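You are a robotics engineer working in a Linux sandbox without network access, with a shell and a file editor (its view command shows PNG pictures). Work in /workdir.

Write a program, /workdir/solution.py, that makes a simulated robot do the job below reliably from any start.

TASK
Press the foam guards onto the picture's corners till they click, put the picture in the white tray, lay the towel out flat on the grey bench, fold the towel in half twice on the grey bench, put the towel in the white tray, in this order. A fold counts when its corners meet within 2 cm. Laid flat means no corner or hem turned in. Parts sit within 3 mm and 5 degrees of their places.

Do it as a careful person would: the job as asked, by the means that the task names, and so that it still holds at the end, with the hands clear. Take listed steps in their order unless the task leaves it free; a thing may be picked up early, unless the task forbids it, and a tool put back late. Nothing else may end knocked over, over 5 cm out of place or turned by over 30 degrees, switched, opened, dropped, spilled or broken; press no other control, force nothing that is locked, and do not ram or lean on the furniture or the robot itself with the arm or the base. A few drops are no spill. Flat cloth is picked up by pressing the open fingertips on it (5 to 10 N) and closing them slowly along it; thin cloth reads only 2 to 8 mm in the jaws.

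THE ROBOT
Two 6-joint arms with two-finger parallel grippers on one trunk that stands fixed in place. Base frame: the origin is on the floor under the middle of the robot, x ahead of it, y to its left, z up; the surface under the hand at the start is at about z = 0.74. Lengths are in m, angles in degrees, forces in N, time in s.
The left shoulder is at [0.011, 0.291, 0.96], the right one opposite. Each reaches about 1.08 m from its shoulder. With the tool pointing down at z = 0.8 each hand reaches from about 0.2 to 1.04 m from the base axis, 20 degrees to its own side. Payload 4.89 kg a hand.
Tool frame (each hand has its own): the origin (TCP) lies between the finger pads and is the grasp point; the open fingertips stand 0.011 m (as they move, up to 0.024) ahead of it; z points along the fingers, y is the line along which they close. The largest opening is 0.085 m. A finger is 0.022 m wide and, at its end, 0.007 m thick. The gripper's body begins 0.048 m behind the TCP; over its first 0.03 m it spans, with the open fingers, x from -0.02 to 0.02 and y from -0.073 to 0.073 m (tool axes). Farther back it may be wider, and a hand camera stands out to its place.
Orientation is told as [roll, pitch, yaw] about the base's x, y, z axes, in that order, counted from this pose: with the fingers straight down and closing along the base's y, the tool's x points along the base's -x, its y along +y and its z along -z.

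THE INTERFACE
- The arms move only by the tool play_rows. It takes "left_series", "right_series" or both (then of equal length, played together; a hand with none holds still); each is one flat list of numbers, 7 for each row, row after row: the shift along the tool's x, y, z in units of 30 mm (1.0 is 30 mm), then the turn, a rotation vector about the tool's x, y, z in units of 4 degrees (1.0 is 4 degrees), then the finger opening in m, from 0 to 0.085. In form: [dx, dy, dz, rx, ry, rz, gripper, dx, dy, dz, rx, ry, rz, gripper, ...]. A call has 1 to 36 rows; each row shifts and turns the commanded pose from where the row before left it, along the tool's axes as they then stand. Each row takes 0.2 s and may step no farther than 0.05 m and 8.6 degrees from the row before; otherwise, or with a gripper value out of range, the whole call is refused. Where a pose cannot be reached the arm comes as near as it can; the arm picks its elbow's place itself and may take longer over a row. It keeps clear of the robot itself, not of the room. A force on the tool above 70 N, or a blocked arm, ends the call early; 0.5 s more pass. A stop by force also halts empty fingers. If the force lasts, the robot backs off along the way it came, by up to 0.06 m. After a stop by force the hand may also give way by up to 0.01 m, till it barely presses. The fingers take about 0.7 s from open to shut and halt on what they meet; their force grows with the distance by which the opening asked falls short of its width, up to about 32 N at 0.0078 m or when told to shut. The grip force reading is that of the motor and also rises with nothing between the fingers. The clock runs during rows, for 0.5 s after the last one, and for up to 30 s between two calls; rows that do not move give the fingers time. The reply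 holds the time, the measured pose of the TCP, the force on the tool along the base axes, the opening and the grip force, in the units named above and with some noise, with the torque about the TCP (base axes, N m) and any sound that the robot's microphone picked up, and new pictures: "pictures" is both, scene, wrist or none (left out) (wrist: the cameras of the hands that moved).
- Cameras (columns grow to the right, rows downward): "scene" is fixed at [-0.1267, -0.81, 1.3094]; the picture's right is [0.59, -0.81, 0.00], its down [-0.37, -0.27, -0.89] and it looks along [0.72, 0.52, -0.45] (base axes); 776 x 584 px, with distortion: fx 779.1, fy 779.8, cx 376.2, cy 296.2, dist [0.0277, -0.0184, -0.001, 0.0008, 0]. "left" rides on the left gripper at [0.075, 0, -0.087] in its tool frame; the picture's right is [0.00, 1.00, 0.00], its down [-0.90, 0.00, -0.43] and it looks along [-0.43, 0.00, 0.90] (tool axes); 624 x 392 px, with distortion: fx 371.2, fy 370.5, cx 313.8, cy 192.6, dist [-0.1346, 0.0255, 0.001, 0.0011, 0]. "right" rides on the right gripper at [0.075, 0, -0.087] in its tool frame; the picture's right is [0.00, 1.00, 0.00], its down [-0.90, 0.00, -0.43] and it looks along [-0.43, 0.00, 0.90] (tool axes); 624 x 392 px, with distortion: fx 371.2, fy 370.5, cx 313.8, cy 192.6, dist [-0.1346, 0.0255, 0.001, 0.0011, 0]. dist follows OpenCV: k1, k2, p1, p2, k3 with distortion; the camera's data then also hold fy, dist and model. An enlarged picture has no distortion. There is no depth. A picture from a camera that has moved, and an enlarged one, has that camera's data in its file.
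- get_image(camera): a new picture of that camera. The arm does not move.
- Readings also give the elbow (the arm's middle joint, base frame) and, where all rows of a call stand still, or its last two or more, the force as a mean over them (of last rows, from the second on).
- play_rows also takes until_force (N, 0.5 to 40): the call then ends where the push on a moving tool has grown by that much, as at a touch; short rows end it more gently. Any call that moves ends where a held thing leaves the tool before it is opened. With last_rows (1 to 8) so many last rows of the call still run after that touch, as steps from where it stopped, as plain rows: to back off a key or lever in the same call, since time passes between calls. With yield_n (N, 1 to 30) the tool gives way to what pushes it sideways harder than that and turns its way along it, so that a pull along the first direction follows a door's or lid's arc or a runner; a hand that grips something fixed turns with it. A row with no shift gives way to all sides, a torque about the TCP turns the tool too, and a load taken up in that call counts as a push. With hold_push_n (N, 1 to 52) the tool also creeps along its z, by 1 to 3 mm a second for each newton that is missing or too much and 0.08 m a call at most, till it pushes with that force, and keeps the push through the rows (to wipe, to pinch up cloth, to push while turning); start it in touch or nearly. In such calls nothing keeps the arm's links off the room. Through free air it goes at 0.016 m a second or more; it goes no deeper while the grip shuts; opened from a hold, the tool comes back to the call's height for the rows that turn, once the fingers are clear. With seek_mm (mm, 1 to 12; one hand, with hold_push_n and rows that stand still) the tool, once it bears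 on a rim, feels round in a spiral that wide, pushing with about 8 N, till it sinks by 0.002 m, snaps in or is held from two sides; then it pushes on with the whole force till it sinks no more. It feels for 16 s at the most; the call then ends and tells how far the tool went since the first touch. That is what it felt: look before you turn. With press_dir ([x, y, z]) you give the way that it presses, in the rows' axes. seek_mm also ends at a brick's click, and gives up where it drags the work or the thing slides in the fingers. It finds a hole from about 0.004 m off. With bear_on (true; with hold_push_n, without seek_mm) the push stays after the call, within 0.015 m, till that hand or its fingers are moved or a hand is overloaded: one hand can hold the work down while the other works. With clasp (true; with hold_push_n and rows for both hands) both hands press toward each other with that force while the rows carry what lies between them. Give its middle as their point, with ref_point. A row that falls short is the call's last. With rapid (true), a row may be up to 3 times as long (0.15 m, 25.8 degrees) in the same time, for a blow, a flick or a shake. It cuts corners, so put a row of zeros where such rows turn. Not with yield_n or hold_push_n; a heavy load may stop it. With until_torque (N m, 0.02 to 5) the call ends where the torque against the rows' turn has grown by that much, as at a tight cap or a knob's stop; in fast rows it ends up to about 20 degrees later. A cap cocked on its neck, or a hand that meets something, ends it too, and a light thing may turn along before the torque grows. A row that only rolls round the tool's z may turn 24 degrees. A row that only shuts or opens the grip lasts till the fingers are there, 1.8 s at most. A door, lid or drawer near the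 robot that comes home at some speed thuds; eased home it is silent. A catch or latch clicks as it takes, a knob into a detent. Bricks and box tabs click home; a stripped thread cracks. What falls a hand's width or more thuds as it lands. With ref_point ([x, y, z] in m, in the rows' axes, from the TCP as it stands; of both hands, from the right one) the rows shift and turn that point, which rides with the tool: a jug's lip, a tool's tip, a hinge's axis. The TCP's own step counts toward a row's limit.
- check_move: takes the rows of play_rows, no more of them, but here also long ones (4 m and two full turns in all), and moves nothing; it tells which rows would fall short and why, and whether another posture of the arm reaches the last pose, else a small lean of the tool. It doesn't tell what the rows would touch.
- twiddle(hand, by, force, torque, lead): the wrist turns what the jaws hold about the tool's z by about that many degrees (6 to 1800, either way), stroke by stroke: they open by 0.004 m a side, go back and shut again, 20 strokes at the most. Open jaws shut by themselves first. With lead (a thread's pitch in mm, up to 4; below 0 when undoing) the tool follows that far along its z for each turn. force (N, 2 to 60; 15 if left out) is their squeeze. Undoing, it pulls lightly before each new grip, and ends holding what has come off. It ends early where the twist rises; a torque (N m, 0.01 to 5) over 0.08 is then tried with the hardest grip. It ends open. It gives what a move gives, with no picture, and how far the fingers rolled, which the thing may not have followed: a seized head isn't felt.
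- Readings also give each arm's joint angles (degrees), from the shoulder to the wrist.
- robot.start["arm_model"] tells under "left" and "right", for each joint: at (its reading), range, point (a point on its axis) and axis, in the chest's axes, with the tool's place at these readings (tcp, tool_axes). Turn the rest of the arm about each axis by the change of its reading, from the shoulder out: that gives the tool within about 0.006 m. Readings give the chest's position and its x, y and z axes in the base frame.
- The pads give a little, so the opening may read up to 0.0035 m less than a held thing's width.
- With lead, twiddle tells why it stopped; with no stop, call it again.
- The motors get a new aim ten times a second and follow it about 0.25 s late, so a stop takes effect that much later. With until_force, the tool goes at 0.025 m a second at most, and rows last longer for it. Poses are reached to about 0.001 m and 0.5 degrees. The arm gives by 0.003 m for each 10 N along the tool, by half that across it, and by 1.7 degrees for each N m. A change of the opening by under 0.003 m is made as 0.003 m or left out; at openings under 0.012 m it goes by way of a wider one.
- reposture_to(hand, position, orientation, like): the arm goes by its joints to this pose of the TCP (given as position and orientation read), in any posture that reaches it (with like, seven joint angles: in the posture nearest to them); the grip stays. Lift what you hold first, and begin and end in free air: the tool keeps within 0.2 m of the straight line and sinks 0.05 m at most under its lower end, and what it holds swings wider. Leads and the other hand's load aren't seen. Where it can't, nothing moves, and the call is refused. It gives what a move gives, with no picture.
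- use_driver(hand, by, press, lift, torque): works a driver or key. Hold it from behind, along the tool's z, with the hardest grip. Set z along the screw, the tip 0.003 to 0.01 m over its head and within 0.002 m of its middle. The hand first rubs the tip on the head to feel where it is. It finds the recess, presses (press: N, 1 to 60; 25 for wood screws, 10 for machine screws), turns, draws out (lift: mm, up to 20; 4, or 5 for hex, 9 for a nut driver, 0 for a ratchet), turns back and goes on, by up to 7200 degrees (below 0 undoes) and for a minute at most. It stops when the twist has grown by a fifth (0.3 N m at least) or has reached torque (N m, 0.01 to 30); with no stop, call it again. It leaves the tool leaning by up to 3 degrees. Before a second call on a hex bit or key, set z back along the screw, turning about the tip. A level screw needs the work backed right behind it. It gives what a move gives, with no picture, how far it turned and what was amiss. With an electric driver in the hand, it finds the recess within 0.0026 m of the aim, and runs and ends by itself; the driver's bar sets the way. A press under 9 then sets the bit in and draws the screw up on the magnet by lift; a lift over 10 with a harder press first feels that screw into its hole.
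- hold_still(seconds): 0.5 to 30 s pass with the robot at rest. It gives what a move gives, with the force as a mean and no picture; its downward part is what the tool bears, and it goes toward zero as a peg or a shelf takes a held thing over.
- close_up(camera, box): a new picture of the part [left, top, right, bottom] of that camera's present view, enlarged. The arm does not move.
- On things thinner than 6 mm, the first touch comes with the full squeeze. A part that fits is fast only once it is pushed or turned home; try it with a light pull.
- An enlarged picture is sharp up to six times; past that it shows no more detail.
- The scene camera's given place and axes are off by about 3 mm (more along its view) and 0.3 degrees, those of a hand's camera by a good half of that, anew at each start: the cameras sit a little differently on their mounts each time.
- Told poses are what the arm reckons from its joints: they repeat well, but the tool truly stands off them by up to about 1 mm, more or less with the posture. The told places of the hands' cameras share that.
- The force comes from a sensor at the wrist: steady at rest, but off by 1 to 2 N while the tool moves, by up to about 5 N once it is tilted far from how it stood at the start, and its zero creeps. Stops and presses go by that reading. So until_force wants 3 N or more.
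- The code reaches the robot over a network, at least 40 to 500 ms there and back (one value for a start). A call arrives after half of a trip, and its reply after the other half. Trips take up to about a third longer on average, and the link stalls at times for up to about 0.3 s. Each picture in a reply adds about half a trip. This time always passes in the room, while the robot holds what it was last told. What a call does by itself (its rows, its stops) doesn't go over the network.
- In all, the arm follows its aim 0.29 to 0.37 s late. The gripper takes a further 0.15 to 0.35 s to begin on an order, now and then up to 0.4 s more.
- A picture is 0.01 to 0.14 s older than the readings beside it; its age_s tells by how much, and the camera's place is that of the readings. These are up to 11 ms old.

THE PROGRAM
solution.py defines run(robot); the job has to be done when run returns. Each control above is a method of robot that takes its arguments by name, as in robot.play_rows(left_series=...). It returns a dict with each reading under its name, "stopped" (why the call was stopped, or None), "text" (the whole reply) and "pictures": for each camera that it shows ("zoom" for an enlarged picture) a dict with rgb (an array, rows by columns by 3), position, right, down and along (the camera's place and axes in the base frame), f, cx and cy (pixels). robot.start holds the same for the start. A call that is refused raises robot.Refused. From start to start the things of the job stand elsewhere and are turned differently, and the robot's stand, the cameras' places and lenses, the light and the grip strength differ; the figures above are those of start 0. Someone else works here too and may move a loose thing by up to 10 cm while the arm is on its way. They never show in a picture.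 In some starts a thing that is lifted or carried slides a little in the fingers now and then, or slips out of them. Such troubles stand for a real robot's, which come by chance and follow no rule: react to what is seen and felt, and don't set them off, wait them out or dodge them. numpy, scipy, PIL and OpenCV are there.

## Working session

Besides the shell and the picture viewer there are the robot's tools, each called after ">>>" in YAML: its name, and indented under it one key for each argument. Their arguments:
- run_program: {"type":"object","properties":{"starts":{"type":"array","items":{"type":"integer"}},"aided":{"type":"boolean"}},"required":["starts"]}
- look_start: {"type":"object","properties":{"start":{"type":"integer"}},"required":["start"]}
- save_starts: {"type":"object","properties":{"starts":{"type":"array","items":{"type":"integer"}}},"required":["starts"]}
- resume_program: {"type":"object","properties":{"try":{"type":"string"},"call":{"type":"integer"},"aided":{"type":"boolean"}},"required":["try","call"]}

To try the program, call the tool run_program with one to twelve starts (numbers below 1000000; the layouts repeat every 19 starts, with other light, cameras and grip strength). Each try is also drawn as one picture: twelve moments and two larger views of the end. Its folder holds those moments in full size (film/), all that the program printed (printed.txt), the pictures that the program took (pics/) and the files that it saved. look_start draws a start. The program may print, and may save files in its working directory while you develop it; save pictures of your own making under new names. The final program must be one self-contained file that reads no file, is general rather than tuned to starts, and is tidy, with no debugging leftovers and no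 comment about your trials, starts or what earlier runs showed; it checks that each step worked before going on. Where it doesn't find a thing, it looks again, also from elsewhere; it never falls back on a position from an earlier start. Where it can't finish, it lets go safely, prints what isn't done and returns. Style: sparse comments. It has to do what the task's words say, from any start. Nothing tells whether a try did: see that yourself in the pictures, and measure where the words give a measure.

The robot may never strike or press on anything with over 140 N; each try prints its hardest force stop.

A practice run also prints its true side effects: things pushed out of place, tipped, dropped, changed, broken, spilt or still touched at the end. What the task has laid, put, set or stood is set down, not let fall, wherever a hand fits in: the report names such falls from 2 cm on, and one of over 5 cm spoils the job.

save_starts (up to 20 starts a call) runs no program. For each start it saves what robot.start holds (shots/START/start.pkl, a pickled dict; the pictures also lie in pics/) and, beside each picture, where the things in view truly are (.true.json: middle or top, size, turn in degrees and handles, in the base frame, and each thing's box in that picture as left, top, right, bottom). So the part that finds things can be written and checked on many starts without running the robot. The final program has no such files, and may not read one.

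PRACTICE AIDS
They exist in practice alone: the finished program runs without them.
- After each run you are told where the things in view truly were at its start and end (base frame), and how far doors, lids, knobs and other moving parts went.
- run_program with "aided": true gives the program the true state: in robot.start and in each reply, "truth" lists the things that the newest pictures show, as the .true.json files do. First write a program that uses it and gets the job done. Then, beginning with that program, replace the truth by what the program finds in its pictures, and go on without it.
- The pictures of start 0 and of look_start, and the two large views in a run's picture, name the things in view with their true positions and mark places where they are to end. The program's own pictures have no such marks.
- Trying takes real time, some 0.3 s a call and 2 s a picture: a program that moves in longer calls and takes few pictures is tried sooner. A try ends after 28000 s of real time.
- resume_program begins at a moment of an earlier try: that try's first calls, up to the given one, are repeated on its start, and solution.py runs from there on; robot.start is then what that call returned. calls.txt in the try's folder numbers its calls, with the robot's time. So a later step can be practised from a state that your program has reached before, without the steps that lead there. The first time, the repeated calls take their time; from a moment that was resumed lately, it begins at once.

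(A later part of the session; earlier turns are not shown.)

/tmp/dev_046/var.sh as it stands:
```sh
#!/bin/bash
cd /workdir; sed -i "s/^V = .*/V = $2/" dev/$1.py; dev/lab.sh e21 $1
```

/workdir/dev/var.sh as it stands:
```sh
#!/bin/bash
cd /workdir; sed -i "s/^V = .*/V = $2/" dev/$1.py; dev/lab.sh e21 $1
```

```bash
cd /workdir/dev; cat base.py debug.py rig.py e35.py e21.py e19.py
```

```text
import itertools
import math
from collections import namedtuple

import cv2
import numpy as np
from scipy.ndimage import distance_transform_edt, gaussian_filter1d, map_coordinates, minimum_filter1d
from scipy.spatial.transform import Rotation as Rot

HOME = np.diag([-1.0, 1.0, -1.0])
X, Y, UP = np.eye(3)
OPEN = 0.085
HANDS = ('left', 'right')
SIDE = {'left': 1.0, 'right': -1.0}
OTHER = {'left': 'right', 'right': 'left'}
LENS = np.array([0.075, 0, -0.087])


def unit(v):
    v = np.asarray(v, float)
    return v / (np.linalg.norm(v) + 1e-12)


def wrap(a, period=360.0):
    return (a + period / 2) % period - period / 2


def heading(a):
    return np.array([math.cos(math.radians(a)), math.sin(math.radians(a)), 0.0])


def bearing(v):
    return math.degrees(math.atan2(v[1], v[0]))


def turn(axis, a):
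    return Rot.from_rotvec(unit(axis) * math.radians(a)).as_matrix()


def down(yaw, pitch=0.0, roll=0.0):
    return Rot.from_euler('xyz', [roll, pitch, yaw], degrees=True).as_matrix() @ HOME


def tilt(R, way, angle):
    """Leans the tool so that the fingers point partly along the way."""
    return turn(np.cross(way, UP), angle) @ R


def at(p, z):
    return np.array([p[0], p[1], z], float)


def apart(a, b):
    return math.hypot(a[0] - b[0], a[1] - b[1])


def lean_and_yaw(R):
    axis = np.cross(-UP, R[:, 2])
    lean = unit(axis) * math.atan2(np.linalg.norm(axis), -R[2, 2])
    return lean, bearing(Rot.from_rotvec(-lean).apply(-R[:, 0]))
import json, time
np.set_printoptions(suppress=True, linewidth=200, legacy='1.25')
KNOWN = {}
def log(*a):
    with open('log.txt', 'a') as f: print('%6.1f' % KNOWN.get('t', 0), *a, file=f)
def absorb(r):
    KNOWN['t'] = r['t']; names = {}
    for t in r.get('truth') or []:
        t = dict(t)
        if t['name'] == 'picture board' and 'centre' not in t: t['centre'] = t['top']
        t.setdefault('centre', t.get('top')); names.setdefault(t['name'], []).append(t)
    KNOWN.update(names)
    if names:
        with open('truth.jsonl', 'a') as f: f.write(json.dumps({'t': r['t'], 'n': KNOWN.get('n', 0), 'truth': r['truth']}) + '\n')
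def trace(g, way, options):
    r = g.last; KNOWN['n'] = KNOWN.get('n', 0) + 1; absorb(r)
    extra = ' | '.join(l for l in r['text'].split('\n') if not l.startswith(('left_', 'right_', 'chest', 't:', 'left joints', 'right joints', 'stops so far', 'picture', 'truth', 'hardest press')))
    if extra and not ('until_force' in options and 'as much as was asked' in extra and 'heard' not in extra): log('  !', KNOWN['n'], extra[:230])
def miss(g, name, p, per=180):
    if name not in KNOWN: return '-'
    t = min(KNOWN[name], key=lambda t: apart(t['centre'], p)); c = t['centre']
    return '(%.1f %.1f %.1f)' % ((p[0] - c[0]) * 1000, (p[1] - c[1]) * 1000, wrap(p[2] - t['yaw'], per))
def fact(g, name):
    return [{k: v for k, v in t.items() if k in ('centre', 'yaw', 'tilt', 'foot_top_z')} for t in KNOWN.get(name, [])]
def mm(v): return (np.asarray(v)[..., :2] * 1000).round().astype(int).tolist()
def own():
    return np.array(KNOWN['towel'][0]['own_corners']) if 'towel' in KNOWN else np.zeros((4, 3))
def towel_fact():
    if 'towel' not in KNOWN: return '-'
    t = KNOWN['towel'][0]; return 'open %.2f top %.3f' % (t['lies_open'], t['top_z'])
def spread(yaw=0):
    C = own(); k = np.argsort(C[:, 2]); return 'SPREAD %.0f' % (1000 * max(apart(a, b) for a in C for b in C)), 'REL', (((C[[1, 0, 3]] - C[2]) @ turn(UP, yaw)) * 1000).round().astype(int).tolist()
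def nearguard(p):
    return min(KNOWN['corner guard'], key=lambda t: apart(t['centre'], p)) if 'corner guard' in KNOWN else None
def inhand(g, side):
    p, R = g.measured('left'); t = nearguard(p)
    if t is None: return '-'
    return 'inhand %s' % ((((np.array(t['centre']) - p) @ R) - (0.007, 0, GUARD_GRIP + 0.0095)) * 1000).round().astype(int).tolist()
def trueseat(frame, k):
    t = KNOWN['picture'][0]; return seat(np.array([*t['centre'][:2], frame[2] + wrap(t['yaw'] - frame[2], 180)]), k)
def seatmiss(frame, k):
    return mm(seat(frame, k) - trueseat(frame, k)) if 'picture' in KNOWN else '-'
def truemiss(k, frame):
    if 'picture' not in KNOWN: return '-'
    s = trueseat(frame, k); t = nearguard(s); return 'true', mm(np.array(t['centre']) - s), round(1000 * (t['centre'][2] - 0.773))
def stack(g): return ((own()[[2, 1, 0, 3]] - g.tip('right')) @ g.rot['right'] * 1000).round().astype(int).tolist()


class Rig:
    """Plays straight moves for one or both hands and keeps track of the commanded poses."""

    def __init__(self, robot):
        self.robot = robot
        self.last = robot.start
        self.front = 0.2
        self.grip = {h: OPEN for h in HANDS}
        self.pos, self.rot, self.heard, self.cut = {}, {}, '', False
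        for h in HANDS:
            self.pos[h], self.rot[h] = self.measured(h)

    def measured(self, h):
        o = self.last[h + '_orientation']
        return np.array(self.last[h + '_position'], float), down(o[2], o[1], o[0])

    def gap(self, h):
        return self.last[h + '_finger_gap']

    def squeeze(self, h):
        return self.last[h + '_finger_force']

    def force(self, h):
        return np.array(self.last[h + '_force'], float)

    def follow(self, h, slack):
        p, R = self.measured(h)
        push = -self.force(h) @ R[:, 2]
        if push > 3:
            p = p + 0.0003 * push * R[:, 2]
        if np.linalg.norm(p - self.pos[h]) > slack:
            self.pos[h] = p
        if Rot.from_matrix(R.T @ self.rot[h]).magnitude() > 8 * slack:
            self.rot[h] = R

    def path(self, legs, step):
        """A leg maps hands to (position, rotation, opening), None for no change, and may give 'rows' and 'step'."""
        hands = [h for h in HANDS if any(h in leg for leg in legs)]
        way = {h: [(self.pos[h], self.rot[h], self.grip[h])] for h in hands}
        for leg in legs:
            n, spans = leg.get('rows', 1), {}
            for h in hands:
                p, R, _ = way[h][-1]
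                q, S, grip = (a if b is None else b for a, b in zip(way[h][-1], (*leg.get(h, ()), None, None, None)))
                (lean, yaw), (lean1, yaw1) = lean_and_yaw(R), lean_and_yaw(S)
                roll = np.diff(arm_shape(h, np.array([p, q]), np.array([R, S]))[1])[0]
                spin = wrap(yaw1 - yaw)
                if abs(spin) > 30:
                    spin = roll + wrap(spin - roll)
                spans[h] = (p, q - p, lean, lean1 - lean, yaw, spin, grip)
                angle = math.degrees(np.linalg.norm(lean1 - lean))
                angle = math.sqrt(angle ** 2 + spin ** 2 + angle * abs(spin))
                n = max(n, math.ceil(np.linalg.norm(q - p) / leg.get('step', step)), math.ceil(angle / 8.0))
            for h, (p, dp, lean, dlean, yaw, spin, grip) in spans.items():
                for t in np.arange(1, n + 1) / n:
                    way[h].append((p + t * dp, Rot.from_rotvec(lean + t * dlean).as_matrix() @ down(yaw + t * spin), grip))
        return way

    def go(self, *legs, step=0.045, pictures='none', **options):
        way = self.path(legs, step)
        total = len(next(iter(way.values()))) - 1
        for i in range(0, total, 36):
            end, series = min(i + 36, total), {}
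            for h, poses in way.items():
                series[h + '_series'] = [
                    float(x) for (p, R, _), (q, S, grip) in zip(poses[i:end], poses[i + 1:end + 1])
                    for x in (*(R.T @ (q - p) / 0.03), *(Rot.from_matrix(R.T @ S).as_rotvec(degrees=True) / 4), grip)]
            self.last = self.robot.play_rows(pictures=pictures if end == total else 'none', **series, **options)
            self.heard += self.last['text']
            trace(self, way, options)  #D
            self.cut = bool(self.last['stopped']) or 'out of reach' in self.last['text']
            for h in way:
                self.pos[h], self.rot[h], self.grip[h] = way[h][end]
                self.follow(h, 0.0 if self.cut else 0.001 if 'hold_push_n' in options else 0.002)
            if self.cut:
                break
        return self.last

    def move(self, h, *way, **options):
        return self.go(*[{h: w} for w in way], **options)

    def room(self, way):
        """The least margin along the poses to the arms' reach, wrist stops, own bases, the room and each other."""
        margin, links = 1.0, {}
        for h in HANDS:
            poses = way.get(h, [(self.pos[h], self.rot[h])])
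            spare, roll, links[h] = arm_shape(h, np.array([w[0] for w in poses]), np.array([w[1] for w in poses]))
            if h in way:
                own = min(capsule_gap(a, b).min() for a in links[h][:2] for b in links[h][4:])
                margin = min(margin, spare.min() - 0.002, (173 - np.abs(roll).max()) / 1000, own - 0.055,
                             *(headroom(link, self.front) - 0.008 for link in links[h][3:]))
        return min(margin, min(capsule_gap(a, b).min() for a in links['left'] for b in links['right']) - 0.005)

    def ease(self, h, *poses):
        """The margin of one arm at these poses while the other is parked."""
        return self.room({h: poses, OTHER[h]: [PARK[OTHER[h]]]})

    @staticmethod
    def unwound(h, p, R):
        """The pose, turned a little where the last joint would be near its stop."""
        roll = arm_shape(h, p[None], R[None])[1][0]
        return p, turn(UP, np.clip(roll, -168, 168) - roll) @ R

    def travel(self, goals, height=0.89, **options):
        """Goes up, over and down to the goals by the first route on which the arms have room."""
        rise = {h: (at(self.pos[h], max(self.pos[h][2], height)),) for h in HANDS if self.pos[h][2] < height and h in goals}
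        over = {h: (at(p, max(p[2], height)), *rest) for h, (p, *rest) in goals.items()}
        aside = [leg for h in HANDS if h not in goals for leg in ({h: (at(self.pos[h], max(self.pos[h][2], 0.95)),)}, {h: PARK[h]})]
        midway = {h: (at((0.52, 0.3 * SIDE[h]), over[h][0][2]), None, *goals[h][2:]) for h in goals}
        singly = [{h: over[h]} for h in goals]
        routes = [[over], aside[:1] + [dict(over, **aside[1])] if aside else singly, aside + singly[::-1],
                  aside + [midway, over], aside + [midway] + singly, aside + [midway] + singly[::-1]]
        best = (-9, None)
        for route in routes:
            legs = [rise] * bool(rise) + route + [goals] * any(p[2] < height for p, *_ in goals.values())
            margin = self.room({h: poses[1:] for h, poses in self.path(legs, 0.045).items()})
            if margin > best[0] + 0.003:
                best = (margin, legs)
            if best[0] >= 0:
                break
        if best[0] < 0: log('tight route %.3f' % best[0], {h: goals[h][0].round(2) for h in goals})  #D
        return self.go(*best[1], *[{h: () for h in goals}] * ('pictures' in options), **options)
def run(robot):
    job = setup(robot); h = 'right'
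    side, depth, phi, psi, B0, B1, B2, zend, drag, film = V
    job.look(h, (0.55, -0.45, 0.75), 0.45, 0)
    t = KNOWN['white tray'][0]; job.tray = np.array([*t['centre'][:2], t['yaw']])
    t = KNOWN['picture'][0]; job.frame = np.array([*t['centre'][:2], t['yaw']])
    job.front = KNOWN['grey bench'][0]['top'][0] - 0.4; job.plan_lane(); job.towel = namedtuple('T', 'centre')(np.array([job.near + 0.1, job.lane + 0.07, 0.75]))
    _, _, far_left, near_left = job.see_towel(BENCH + 0.012).corners()[0]
    y0 = bearing(far_left - near_left)
    yaw = job.tray[2] + 90 * np.sign(local(job.tray, job.frame)[1]); T = (*job.tray[:2], yaw)
    C = own(); order = np.argsort(C[:, 2]); a = (C[order[1:]] - C[order[0]]) @ turn(UP, y0)
    e0 = heading(-psi); g = np.array([0, -side, 0]) + depth * e0
    def poses(pose, flip, steps):
        d, R = heading(pose[2] - phi), tilt(down(pose[2] - psi + flip), heading(pose[2] - psi), 33)
        return [tip_at(place(pose, g[:2], z) + run * d, tilt(R, d, -b)) for run, z, b in steps]
    L = (np.array([0.207, -0.148, 0]) - g) @ heading(-phi)
    up = ((0.015, 0.79, 0.2 * B0), (0.13, 0.92, B0), (0.17, 1.03, B0))
    ze = TRAY_FLOOR + zend
    lay = ((L + drag, 1.043, B0), (L + drag, 0.792 + L, B0), (L + drag - 0.015, 0.757 + L, B0), (0.03 + drag, ze + 0.03, B1), (0.012 + drag / 2, ze + 0.005, (B1 + B2) / 2), (0.008, ze, B2))
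    goal = at(place(T, (-0.11, 0.076)), yaw)
    ease, flip = max((min(job.ease(h, *poses(at(near_left, y0), f, up), *poses(goal, f, lay)), 0.02), f) for f in (90, -90))
    def shot(tag):
        if film:
            job.go({'left': (), 'right': ()}, pictures='wrist')
            log(tag, job.gap(h), ((own()[order] - job.tip(h)) @ turn(UP, yaw) * 1000).round().astype(int).tolist()); snap(job, tag, (162, 0, 462, 257))
    job.scoop({h: (near_left + side * heading(y0 - 90), -heading(y0 - psi), down(y0 - psi + flip))}, depth, 8, 10, 4)
    job.move(h, *poses(at(near_left, y0), flip, up), step=0.025)
    way = poses(goal, flip, lay)
    job.move(h, way[0], (), (), step=0.025)
    if film:
        job.travel({'left': eye(at(job.tray, 0.85), 0.2, -90 + film, 58)})
        job.move(h, way[1], step=0.02); shot('hang')
        job.move(h, way[2], step=0.02); shot('touch')
        job.move(h, ((way[2][0] + way[3][0]) / 2,), step=0.02); shot('half')
        job.move(h, way[3], step=0.02); shot('low')
        job.move(h, *way[4:], step=0.02); shot('down')
    else:
        job.move(h, *[()] * 12); job.move(h, *way[1:], step=0.02)
    p = job.pos[h] - 0.06 * job.rot[h][:, 2]
    job.move(h, (None, None, 0.05), (), ()); shot('open')
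    job.move(h, (p,), (at(p, 0.95),), step=0.025); shot('free')
    view = job.look(h, at(job.tray, 0.78), 0.32, yaw)
    if film:
        KNOWN['snaps'].append(cv2.resize(view.rgb[0:320, 128:501], (392, 336))); S = KNOWN['snaps']
        cv2.imwrite('snaps.png', np.vstack([np.hstack(S[i:i + 4]) for i in range(0, len(S), 4)])[..., ::-1])
    C = own(); D = (C[order[1:]] - C[order[0]]) @ turn(UP, yaw)
    log('V', V, 'ease %.3f' % ease, flip, round(yaw), 'from', mm(a), 'DELTA', mm(D - a), spread()[0], 'c', mm(local(T, C[order[0]])), (C[order, 2] * 1000).round(), towel_fact())
V = (0.02, 0.06, 30, 0, 18, 7, 3, 0.07, 0.015, -5)
def setup(robot):
    job = Job(robot)
    job.grip = {h: job.gap(h) if job.gap(h) < 0.08 else OPEN for h in HANDS}
    job.front, job.near, job.lane = 0.271, 0.40, -0.07
    job.travel({'left': (*PARK['left'], OPEN)}, pictures='both')
    return job
def snap(job, tag, box=(180, 60, 460, 300)):
    z = job.robot.close_up(camera='left', box=list(box))['pictures']['zoom']['rgb']
    KNOWN.setdefault('snaps', []).append(cv2.putText(cv2.resize(np.ascontiguousarray(z[::-1, ::-1, :3]), (392, 336), interpolation=cv2.INTER_AREA), tag, (4, 18), 0, 0.6, (255, 255, 0), 2))
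    S = KNOWN['snaps'] + [KNOWN['snaps'][0] * 0] * (-len(KNOWN['snaps']) % 4)
    cv2.imwrite('snaps.png', np.vstack([np.hstack(S[i:i + 4]) for i in range(0, len(S), 4)])[..., ::-1])
import traceback
def run(robot):
    job = Job(robot)
    def attempt(*steps):
        try:
            for step in steps: step()
        except Unfinished as e: log('FAIL', e); print('FAIL', e)
        except Exception: log('CRASH', traceback.format_exc()[-600:]); print('CRASH')
    def towel():
        corners = job.lay_flat()
        job.fold_lengthwise(corners)
        job.box_towel(job.fold_across(corners))
    attempt(job.survey, job.fit_guards, lambda: job.slide_board(True), job.box_picture, towel)
    attempt(job.restore_board)
    job.travel(PARK, pictures='both')
```

```bash
cd /workdir; dev/var.sh e35 "(0.02, 0.06, 30, 0, 18, 7, 3, 0.07, 0.015, 0)"; cat /tmp/last.sh; cat /tmp/s.sh; cat dev/scout.py dev/cloth.py
```

```text
cd /workdir; r=$(ls -d runs/* | tail -1); echo $r; cut -c1-${1:-400} $r/log.txt
bash /tmp/last.sh | grep -v "^runs" | cut -c1-260; cd /workdir; cp $(ls -d runs/* | tail -1)/snaps.png pics/m.png 2>/dev/null; true
def eye(P, rise, yaw, slant=0.0):
    """The tool pose from which the hand's camera sees P clear of the fingers, from that much higher."""
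    R = down(yaw, 17.5 - slant)
    return P + rise * (UP - math.tan(math.radians(slant)) * heading(yaw)) - R @ LENS, R, OPEN


class Scout(Rig):
    """Adds looking with the hands' cameras."""

    def __init__(self, robot):
        super().__init__(robot)
        self.white = dict.fromkeys(HANDS)
        self.mount = {h: np.zeros(6) for h in HANDS}

    def view(self, h):
        if h not in (self.last.get('pictures') or {}):
            self.move(h, (), pictures='wrist')
        view = View(self.last['pictures'][h], self.measured(h), self.gap(h), self.white[h], self.mount[h])
        self.white[h] = view.white
        return view

    def look(self, h, P, rise, yaw=None, slant=0):
        if yaw is None:
            yaw = lean_and_yaw(self.rot[h])[1]
            yaw = yaw if self.ease(h, eye(P, rise, yaw, slant)) >= 0 else bearing(P - BASE[h])
        ways = sorted(itertools.product((0, 12, 24, 36), range(-150, 181, 30)), key=lambda w: w[0] + abs(w[1]) / 4)
        poses = [eye(P, rise, yaw + swing, slant + lean) for lean, swing in ways]
        pose = next((p for p in poses if p[0][0] < 0.92 and self.ease(h, p) >= 0), None)
        goals = {h: pose or max(poses, key=lambda p: self.ease(h, p))}
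        if apart(self.pos[OTHER[h]], P) < min(0.4, apart(PARK[OTHER[h]][0], P) - 0.02):
            goals[OTHER[h]] = PARK[OTHER[h]]
        self.travel(goals, height=0.86, pictures='wrist')
        return self.view(h)

    def calibrate(self, h, guards, top):
        """Finds how the camera sits on its mount from the guards' apparent shifts between views."""
        middle, yaw = at(np.mean(guards, 0), top), wrap(lean_and_yaw(self.rot[h])[1], 90)
        rows, spots = [], []
        for swing, rise in ((0, 0.2), (90, 0.28), (170, 0.2), (-90, 0.2)):
            view = self.look(h, middle, rise, yaw + swing * SIDE[h])
            for k, guard in enumerate(guards):
                pose, agree = fit_guard([view], guard, top, (0.008, 0.005, 0.003, 0.0015))
                if agree > 0.7:
                    ray = at(pose, top) - view.c
                    flat = (np.eye(3) - np.outer(ray, UP) / ray[2])[:2]
                    rows.append(np.c_[-flat @ view.A.T, -flat @ np.cross(view.A, ray).T, np.kron(np.eye(len(guards))[k], np.eye(2))])
                    spots.append(pose[:2] - guard[:2])
        if len(rows) >= 6:
            J, shift = np.vstack(rows), np.concatenate(spots)
            doubt = np.r_[0.002, 0.002, 0.003, [0.003] * 3, [0.1] * 2 * len(guards)]
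            weight = np.ones(len(shift))
            for _ in range(4):
                fit = np.linalg.solve(J.T @ (J * weight[:, None]) + np.diag((0.0004 / doubt) ** 2), J.T @ (weight * shift))
                weight = 1 / (1 + ((shift - J @ fit) / 0.001) ** 2)
            self.mount[h] += fit[:6]
            log('mount', h, len(rows), (fit[:6] * 1000).round(1), 'rms %.2f' % (1000 * np.std(shift - J @ fit)), [miss(self, 'corner guard', g + [*fit[6 + 2 * k:8 + 2 * k], 0], 360) for k, g in enumerate(guards)])  #D
TOWEL_SIZE, LAYER = (0.295, 0.414), 0.0055
STRIPE, SELVAGE = 0.0162, 0.0008
HEM_BANDS = {'cream': ((0.003, 0.012, 1), (0.022, 0.062, 0), (0.074, 0.082, 1)),
             'red': ((0.004, 0.045, 0), (0.057, 0.066, 1), (0.078, 0.09, 0))}
Tip = namedtuple('Tip', 'point run ahead behind doubt hem')


def disc(radius, res):
    return cv2.getStructuringElement(cv2.MORPH_ELLIPSE, (2 * round(radius / res) + 1,) * 2)


class Cloth:
    """The towel as seen from above: its mask, its cream stripes and its outline, which runs anticlockwise."""

    STEP = 0.002

    def __init__(self, views, centre, half, z):
        self.chart = chart = Chart(views, centre, half, 0.0015, z)
        red, self.seen = chart.draw('red')
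        red = cv2.morphologyEx(np.uint8(red > 0.5), cv2.MORPH_OPEN, disc(0.003, chart.res))
        banded = cv2.morphologyEx(red, cv2.MORPH_CLOSE, disc(0.012, chart.res))
        count, labels, stats, _ = cv2.connectedComponentsWithStats(banded)
        self.found = count > 1 and stats[1:, 4].max() * chart.res ** 2 > 0.008
        if not self.found:
            return
        self.red = red * (labels == 1 + np.argmax(stats[1:, 4]))
        self.cream = self.adjoining(chart.draw('cream')[0] > 0.5, chart.draw('light')[0], banded)
        whole = cv2.morphologyEx(self.red | self.cream, cv2.MORPH_CLOSE, disc(0.0045, chart.res))
        whole = cv2.morphologyEx(whole, cv2.MORPH_OPEN, disc(0.003, chart.res))
        contour = max(cv2.findContours(whole, cv2.RETR_EXTERNAL, cv2.CHAIN_APPROX_NONE)[0], key=cv2.contourArea)
        self.mask = cv2.drawContours(np.zeros_like(whole), [contour], -1, 1, -1)
        self.cream *= self.mask
        self.area = self.mask.sum() * chart.res ** 2
        self.centre = chart.P[self.mask > 0].mean(0)
        hidden = chart.point(contour[cv2.erode(self.seen, np.ones((7, 7)), borderValue=0)[contour[:, 0, 1], contour[:, 0, 0]] == 0, 0, ::-1])
        self.hidden = hidden[len(hidden) // 2] if len(hidden) > 3 else None
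        ring = gaussian_filter1d(chart.point(contour[:, 0, ::-1]), 1.2, axis=0, mode='wrap')
        if np.cross(ring, np.roll(ring, -1, 0))[:, 2].sum() < 0:
            ring = ring[::-1]
        run = np.r_[0, np.cumsum(np.linalg.norm(np.diff(ring, axis=0), axis=1))]
        self.outline = np.stack([np.interp(np.arange(0, run[-1], self.STEP), run, c) for c in ring.T], 1)

    def adjoining(self, pale, light, banded):
        """The pale cells between red bands, or next to one and lighter than the bench beyond."""
        cells, nearest = distance_transform_edt(self.red == 0, return_indices=True)
        way = (np.indices(pale.shape) - nearest) / np.maximum(cells, 1)
        beyond = map_coordinates(light, nearest + way * 0.026 / self.chart.res, order=0, mode='nearest')
        pale = pale & ((banded > 0) | (light > 1.07 * beyond)) & (cells * self.chart.res < STRIPE + 0.005)
        return np.uint8(pale & pale[tuple(np.int32(np.round(nearest + way * np.minimum(cells, 4))))] & (self.red == 0))

    def along(self, i, start, end):
        steps = np.arange(round(abs(start) / self.STEP), round(abs(end) / self.STEP) + 1) * int(np.sign(end))
        return self.outline[(i + steps) % len(self.outline)]

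    def likeness(self, point, hem, side, bands):
        """How well the stripes by a point match those by a corner with its hem that way."""
        shares = []
        for start, end, pale in bands:
            P = point + np.linspace(0.006, 0.055, 10)[:, None, None] * hem + np.linspace(start, end, 6)[:, None] * side
            shares.append(map_coordinates(self.cream if pale else self.red, self.chart.pixels(P).T[::-1], order=0).mean())
        return np.mean(shares) / 2 + min(shares) / 2

    def tips(self):
        """Where the outline is pointed, each place with the doubt that it is a corner of the towel and not of a fold."""
        k, found = round(0.03 / self.STEP), []
        ahead, behind = np.roll(self.outline, -k, 0) - self.outline, np.roll(self.outline, k, 0) - self.outline
        angles = np.degrees(np.arctan2(np.cross(ahead, behind)[:, 2], np.sum(ahead * behind, 1))) % 360
        for i in np.flatnonzero((angles == minimum_filter1d(angles, 2 * k + 1, mode='wrap')) & (angles < 150)):
            point, ways = self.outline[i], [unit(np.diff(self.along(i, s * 0.008, s * 0.045), axis=0).sum(0)) for s in (1, -1)]
            angle = (bearing(ways[1]) - bearing(ways[0])) % 360
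            like, hem = max((self.likeness(point, *ways[::way], bands), hem) for hem, bands in HEM_BANDS.items() for way in (1, -1))
            pale = self.cream[(np.linalg.norm(self.chart.P - point, axis=-1) < 0.034) & (self.mask > 0)].mean()
            by_stripes, by_shape = 1.5 * (1 - like) + abs(angle - 88) / 70, 0.45 + 3 * pale + max(angle - 95, 0) / 100
            found.append(Tip(point, i * self.STEP, *ways, *min((by_stripes, hem), (by_shape, 'red'))))
        return found

    def edges(self):
        """Pairs of tips that may be the ends of an edge, in the outline's order, each with a cost; short hems cost least."""
        pairs, girth = [], len(self.outline) * self.STEP
        for first, second in itertools.permutations(self.tips(), 2):
            span, run = apart(first.point, second.point), (second.run - first.run) % girth
            long = first.hem != second.hem
            if span > 0.12 and run < girth / 2:
                misfit = 20 * max(span - TOWEL_SIZE[long] - 0.015, 0) + 3 * abs(run - TOWEL_SIZE[long]) + 5 * max(0.2 - span, 0)
                pairs.append((first.doubt + second.doubt + misfit + 0.25 * long, first, second))
        return pairs

    def corners(self):
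        """The outline's four corners (near right, far right, far left, near left), and how much of each is missing."""
        found, missing = [], []
        yaw = wrap(cv2.minAreaRect(np.float32(self.outline[:, :2]))[2], 90)
        for slant in (-135, -45, 45, 135):
            i = np.argmax(self.outline @ heading(yaw + slant))
            lines = []
            for sign in (1, -1):
                dx, dy, x, y = cv2.fitLine(np.float32(self.along(i, sign * 0.008, sign * 0.05)[:, :2]), cv2.DIST_HUBER, 0.001, 1e-4, 1e-4)[:, 0]
                inward = np.array([-dy, dx]) * np.sign(np.array([-dy, dx]) @ (self.centre[:2] - (x, y)))
                lines.append((inward, inward @ (x, y) + SELVAGE))
            (n, c), (m, d) = lines
            square = abs(n @ m) < 0.45
            corner = at(np.linalg.solve([n, m], [c, d]), self.chart.z) if square else self.outline[i]
            found.append(corner)
            missing.append(apart(corner, self.outline[i]) if square else 0.03)
        return np.array(found), np.array(missing)

    def flat(self):
        """The corners if the towel lies square and open, with no corner or hem turned in."""
        corners, missing = self.corners()
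        lengths = np.array([apart(corners[k], corners[k - 1]) for k in range(4)])
        error = lengths - np.tile(TOWEL_SIZE, 2)
        log('flat?', 'area %.4f' % self.area, (error * 1000).round(), (missing * 1000).round(), mm(corners[:, None] - own()[np.linalg.norm(corners[:, None] - own(), axis=-1).argmin(1)][:, None]), towel_fact())  #D
        return corners if self.area > 0.117 and missing.max() < 0.0065 and -0.016 < error.min() and error.max() < 0.012 else None
```

>>> resume_program:
  try: "060_start3"
  call: 129
  aided: true

```text
start 3: the program ran to its end; ended at 439 s after 13 calls; force stops 0; side effects: none; picture: runs/065_start3/film.png
truly, at the start (base frame, m): corner guard middle [0.686, -0.038, 0.763], turned 10.0 degrees; corner guard middle [0.673, 0.037, 0.763], turned 10.0 degrees; corner guard middle [0.784, -0.022, 0.763], turned 10.0 degrees; corner guard middle [0.772, 0.053, 0.763], turned 10.0 degrees; picture middle [0.701, 0.171, 0.764], turned 10.0 degrees; white tray top [0.612, -0.447, 0.744], turned -73.0 degrees; towel middle [0.555, -0.164, 0.762], its own corners [[0.523, -0.2, 0.743], [0.628, -0.254, 0.743], [0.55, -0.016, 0.744], [0.426, -0.171, 0.743]], 27% lying open; grey bench top [0.82, -0.17, 0.74], turned -90.0 degrees; white tray middle [0.612, -0.447, 0.767], turned -73.0 degrees; picture board middle [0.714, 0.094, 0.749], turned 10.0 degrees
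truly, at the end (base frame, m): corner guard middle [0.615, -0.513, 0.763], turned 106.0 degrees; corner guard middle [0.525, -0.54, 0.762], turned 16.0 degrees; corner guard middle [0.577, -0.385, 0.763], turned -164.0 degrees; corner guard middle [0.488, -0.412, 0.763], turned -74.0 degrees; picture middle [0.551, -0.462, 0.754], turned 107.0 degrees; white tray top [0.612, -0.447, 0.744], turned -73.0 degrees; towel middle [0.612, -0.452, 0.771], its own corners [[0.723, -0.495, 0.758], [0.726, -0.494, 0.752], [0.724, -0.492, 0.747], [0.72, -0.476, 0.764]], 24% lying open; grey bench top [0.82, -0.17, 0.74], turned -90.0 degrees; white tray middle [0.612, -0.447, 0.767], turned -73.0 degrees; picture board middle [0.517, 0.342, 0.749], turned 9.0 degrees
```

```bash
bash /tmp/last.sh
```

```text
runs/065_start3
 392.8 tight route -0.003 {'right': array([ 0.59, -0.47,  1.09])}
 412.4 scoop [(0.0125, 0.746)]
 438.5 V (0.02, 0.06, 30, 0, 18, 7, 3, 0.07, 0.015, 0) ease 0.020 90 -163 from [[-2, 6], [3, 2], [8, -10]] DELTA [[0, -4], [-1, 1], [-9, -6]] SPREAD 19 c [-94, 76] [747. 752. 758. 764.] open 0.24 top 0.797
```

```bash
cd /workdir; cut -c1-230 runs/060_start17/log.txt | grep -v mount | head -60; cat dev/kin.py dev/things.py
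```

```text
   4.1 survey 4 front 0.219 [{'yaw': -90.0, 'centre': [0.62, -0.17, 0.74]}] (-2.1 -0.6 0.2) (-1.8 -0.0 -0.0) (-3.1 -0.3 0.2)
  34.9 frame (-0.2 0.1 -0.1) loose 4
  41.9 guard [0.64, 0.25, 0.02] (0.4 -1.5 0.0)
  47.2  grip 0.0308 15.9 [-1.   0.6  3.8] inhand [-3, 0, 1] over 0.7
  50.5  over 2 0.0472 agree 0.79 0.72 over 0.7 inhand [-3, 0, -1] (-1.7 -1.7 2.4) seat [0, 0] [-1, -3]
  53.5  in 0.4 [0.1 0.  2.7] ('true', [2, 1], 11)
  62.0   ! 16 the left tool went since the first touch: [-0.0023, 0.0011, -0.0083] | stopped in row 3 (left hand): it sank and bears again, or is held from two sides; the commanded pose is now the measured one
  62.0  seek 8.9 [ 0.6 -0.6  3.7] ('true', [-1, 0], 3)
  70.2   ! 20 heard: snap
  70.2  press -0.7 True [-8.8  1.6 34. ]
  73.1 frame (-0.5 0.7 -0.5) loose 3
  76.0 guard [0.67, 0.33, 0.1] (0.0 -2.3 -0.2)
  81.2  grip 0.0308 16.1 [-0.4 -0.3  3.5] inhand [-2, 1, 0] over 0.4
  85.7  over 1 0.0472 agree 0.74 0.76 over 0.4 inhand [-2, 0, -1] (0.2 -1.1 1.2) seat [0, 0] [-1, -1]
  89.0  in 4.2 [-0.1 -1.1  0. ] ('true', [0, -1], 9)
 106.6   ! 30 the left tool went since the first touch: [-0.0059, -0.0001, 0.0001]
 106.6  seek 8.6 [ 7.3 -6.3  7.9] ('true', [-1, 0], 4)
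 114.4   ! 34 heard: snap
 114.4  press -0.9 True [-8.9  1.4 35.5]
 119.3 frame (0.2 0.1 -0.6) loose 2
 126.6 guard [0.64, 0.14, -0.04] (0.0 -2.4 -0.2)
 132.7  grip 0.0308 15.8 [-0.9  0.3  1.3] inhand [-3, 1, 1] over 1.3
 139.4  over 0 0.0472 agree 0.68 0.66 over 1.3 inhand [-3, -1, 1] (0.7 0.1 0.7) seat [-1, 0] [-1, 0]
 142.5  in 8.5 [0.1 0.2 0.4] ('true', [-1, 0], 2)
 150.8   ! 47 heard: snap
 150.8  press -0.6 True [-9.4  4.  36.5]
 153.8 frame (0.2 -0.1 -0.4) loose 1
 163.0 guard [0.64, 0.33, 0.19] (0.9 -2.0 -0.1)
 168.7  grip 0.0308 16.7 [0.  0.5 2.8] inhand [2, 8, 1] over 0.6
 178.3  over 3 0.0461 agree 0.60 0.53 over 0.6 inhand [1, 2, 2] (-0.6 3.2 -7.6) seat [0, 0] [2, -2]
 181.1  in -4.6 [0.1 0.1 2.4] ('true', [2, -3], 13)
 182.4  over 3 0.0463 agree 0.78 0.55 over 5.2 inhand [2, 2, 2] (-2.8 -1.4 -6.2) seat [0, 0] [2, -2]
 185.4  in 0.1 [0.5 0.3 1.8] ('true', [5, 0], 14)
 202.8   ! 61 the left tool went since the first touch: [-0.0003, 0.0003, 0.0]
 202.8  seek 0.5 [ 1.2 -0.9  9.7] ('true', [3, -1], 13)
 204.1  over 3 0.0468 agree 0.78 0.61 over 5.2 inhand [1, 2, 2] (-2.7 -0.5 -7.0) seat [-2, -1] [2, -1]
 207.1  in -0.2 [ 0.6 -0.3  2.3] ('true', [1, 0], 14)
 224.5   ! 65 the left tool went since the first touch: [-0.0095, 0.0013, -0.0036]
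 224.5  seek 3.9 [-3.6  1.8  8.6] ('true', [-8, 2], 10)
 225.8  over 3 0.0468 agree 0.76 0.55 over 5.2 inhand [1, 2, 2] (-2.6 0.1 -7.1) seat [-2, -1] [2, -4]
 228.7  in -0.6 [-0.6  0.   2.3] ('true', [4, -4], 14)
 246.2   ! 69 the left tool went since the first touch: [0.0002, -0.0006, 0.0]
 246.2  seek -0.2 [0.5 2.3 8.2] ('true', [4, -4], 14)
 247.5  over 3 0.0472 agree 0.75 0.53 over 5.2 inhand [1, 2, 3] (-2.6 0.2 -7.2) seat [-2, -1] [1, -4]
 250.4  in -1.0 [-0.3 -0.1  1.5] ('true', [1, 0], 14)
 265.7   ! 73 the left tool went since the first touch: [-0.0145, 0.0016, -0.0041]
 265.7  seek 3.6 [ 0.9 -4.6  7.8] ('true', [-13, 2], 10)
 310.4 FAIL no loose guard was found
BASE = {h: np.array([0.06, 0.42 * SIDE[h], 0.96]) for h in HANDS}
SHELF_SETBACK, SHELF_UNDERSIDE, BENCH_DEPTH = 0.445, 1.35, 0.8
PARK = {h: (np.array([0.36, 0.58 * SIDE[h], 1.05]), down(0)) for h in HANDS}


def norm(v):
    return np.linalg.norm(v, axis=-1, keepdims=True)


def dot(a, b):
    return np.sum(a * b, -1, keepdims=True)


def arm_shape(h, p, R):
    """For tool poses (N x 3, N x 3 x 3): the spare reach, the last joint's angle and capsules round the links."""
    s, shoulder = -SIDE[h], BASE[h]
    x, y, z = R[..., 0], R[..., 1], R[..., 2]
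    wrist = p - 0.242 * z
    d = wrist - shoulder
    rho = np.maximum(np.hypot(d[:, 0], d[:, 1]), 0.135)
    a = np.arctan2(d[:, 1], d[:, 0]) - s * np.arcsin(0.134 / rho)
    f = np.stack([np.cos(a), np.sin(a), 0 * a], -1)
    n = np.cross(UP, f)
    u = np.cross(z, n)
    u /= norm(u) + 1e-9
    knuckle = wrist - 0.1 * u
    n = n * s
    span = knuckle - 0.134 * n - shoulder
    D = norm(span)
    slope = np.arctan2(span[:, 2:], dot(span, f)) + np.arccos(np.clip((0.425 ** 2 + D ** 2 - 0.392 ** 2) / (0.85 * D), -1, 1))
    elbow = shoulder + 0.425 * (np.cos(slope) * f + np.sin(slope) * UP)
    roll = np.degrees(np.arctan2(dot(np.cross(-x, u), z), dot(-x, u)))[:, 0]
    lens = p + 0.075 * x - 0.087 * z
    links = [(shoulder + 0.138 * n, elbow + 0.138 * n, 0.055), (shoulder - 0.1 * UP + 0 * n, shoulder + 0.138 * n, 0.06),
             (elbow + 0.02 * n, elbow + 0.147 * n, 0.055), (elbow + 0.007 * n, knuckle - 0.127 * n, 0.04),
             (knuckle - 0.147 * n, knuckle, 0.04), (knuckle - 0.01 * u, wrist + 0.01 * u, 0.04),
             (wrist - 0.02 * z, p - 0.09 * z, 0.043), (lens, lens - 0.02 * x - 0.03 * z, 0.025),
             (p - 0.055 * z - 0.04 * y, p - 0.055 * z + 0.04 * y, 0.025), (p - 0.055 * z, p + 0.01 * z, 0.02)]
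    return 0.817 - D[:, 0], roll, links


def capsule_gap(a, b):
    (p, p1, r), (q, q1, s) = a, b
    u, v, w = p1 - p, q1 - q, p - q
    uu, uv, vv, uw, vw = dot(u, u), dot(u, v), dot(v, v), dot(u, w), dot(v, w)
    i = np.clip((uv * vw - vv * uw) / (uu * vv - uv * uv + 1e-12), 0, 1)
    j = np.clip((uv * i + vw) / vv, 0, 1)
    i = np.clip((uv * j - uw) / uu, 0, 1)
    return norm(w + i * u - j * v)[:, 0] - r - s


def headroom(link, front):
    """How far a link stays from the shelf over the bench and from the wall behind it."""
    a, b, radius = link
    x, _, z = (a - front * X + np.linspace(0, 1, 5)[:, None, None] * (b - a)).T
    return np.minimum(np.maximum(SHELF_SETBACK - x, SHELF_UNDERSIDE - z), BENCH_DEPTH - x).min() - radius
BENCH = 0.74
BOARD_TOP, BOARD_SIZE = BENCH + 0.014, (0.22, 0.34)
TRAY_FLOOR, TRAY_RIM, TRAY_SIZE = BENCH + 0.004, BENCH + 0.055, (0.23, 0.29)
FRAME_SIZE, FRAME_HEIGHT, BAR, GLASS = (0.17, 0.13), 0.02, 0.018, 0.006
GUARD_HEIGHT, GUARD_CAP, GUARD_GRIP = 0.019, 0.008, 0.0105
GUARD_TOPS = np.array([BOARD_TOP, BENCH, BOARD_TOP + FRAME_HEIGHT]) + GUARD_HEIGHT
GUARD = np.array([[-24, -24], [24, -24], [24, 5], [5, 5], [5, 24], [-24, 24]]) / 1000


def sides(outline, top, foot, trim):
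    edges = []
    for a, b in zip(outline, np.roll(outline, -1, 0)):
        edges.append((a + unit(b - a) * trim, b - unit(b - a) * trim, top, foot))
    return edges


def rings(size, *bands):
    return [(oblong(size[0] + 2 * out, size[1] + 2 * out), label) for out, label in bands]


def fit_frame(views, pose, foot=BOARD_TOP):
    top = foot + FRAME_HEIGHT
    outer = sides(oblong(*FRAME_SIZE), top, foot, 0.036)
    inner = sides(oblong(FRAME_SIZE[0] - 2 * BAR, FRAME_SIZE[1] - 2 * BAR)[::-1], top, top - 0.005, 0.003)
    pose, agree = refine(views, 'rusty', pose, outer + inner, (0.006, 0.004), 0.15, 'plain')
    return refine(views, 'rusty', pose, outer, (0.002, 0.002), 0.15, 'plain')[0], agree


def find_frame(views, centre, half, foot=BOARD_TOP):
    chart = Chart(views, centre, half, 0.003, foot + 0.016)
    shape = rings(FRAME_SIZE, (0.012, AROUND), (0, BODY), (-BAR, AROUND))
    (pose, score), = search(chart, *chart.draw('brown', 'plain'), shape, np.arange(0, 180, 3.0))
    pose, agree = fit_frame(views, pose, foot)
    return pose if score > 0.3 and agree > 0.45 else None


def fit_guard(views, pose, top, reaches=(0.005, 0.003, 0.0015), squash=(1, 1)):
    edges = sides(GUARD * squash, top, top - GUARD_HEIGHT, 0.002)
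    for k in (1, 4):
        a, b = edges[k][:2]
        edges[k] = (a + unit(b - a) * 0.006, b - unit(b - a) * 0.006, top, top - GUARD_CAP)
    return refine(views, 'cool', pose, edges, reaches, 0.1)


def find_guards(views, centre, half, top):
    chart = Chart(views, centre, half, 0.002, top - 0.004)
    found = search(chart, *chart.draw('blue'), [(oblong(0.06, 0.06), AROUND), (GUARD, BODY)], np.arange(0, 360, 9.0), 6)
    fits = [fit_guard(views, pose, top) for pose, score in found if score > 0.45]
    return [pose for pose, agree in fits if agree > 0.55]


def find_board(views, centre, half, front=0):
    chart = Chart(views, centre, half, 0.004, BOARD_TOP)
    slate, seen = chart.draw('slate', 'bare')
    a, b = BOARD_SIZE
    shape = rings(BOARD_SIZE, (0.016, AROUND), (-0.004, BODY), (-0.02, EITHER))
    (pose, score), = search(chart, slate, seen * (chart.P[..., 0] > front), shape, np.arange(0, 180, 3.0))
    pose, _ = refine(views, 'dark', pose, sides(oblong(a - 0.007, b - 0.007), BOARD_TOP, BOARD_TOP, 0.01), (0.012, 0.006, 0.004), 0.08, 'bare')
    return pose if score > 0.25 else None


def find_tray(views, centre, half):
    """The tray is known by the thin bright line of its rim."""
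    shape = rings(TRAY_SIZE, (0.024, AROUND), (0.008, EITHER), (0.001, BODY), (-0.005, EITHER), (-0.012, AROUND), (-0.03, EITHER))
    chart = Chart(views, centre, half, 0.004, TRAY_RIM)
    line, seen = chart.draw('line', 'bare')
    (pose, score), = search(chart, cv2.dilate(line, np.ones((3, 3))), seen, shape, np.arange(0, 180, 3.0))
    pose, agree = refine(views, 'line', pose, sides(oblong(*TRAY_SIZE), TRAY_RIM, TRAY_RIM, 0.01), (0.008, 0.005), 0.1, 'bare')
    return pose if score > 0.35 and agree > 0.6 else None


def find_front(views):
    """The x of the bench's front edge."""
    chart = Chart(views, (0.45, -0.1), (0.4, 0.5), 0.004, BENCH)
    grey, seen = chart.draw('grey')
    solid = cv2.erode(np.uint8((grey > 0.5) | (seen == 0)), np.ones((12, 5), np.uint8), anchor=(2, 0)) * seen
    first = solid.argmax(0)[solid.any(0)]
    return chart.point((np.percentile(first, 35), 0))[0] + 0.009 if len(first) > 50 else None
```

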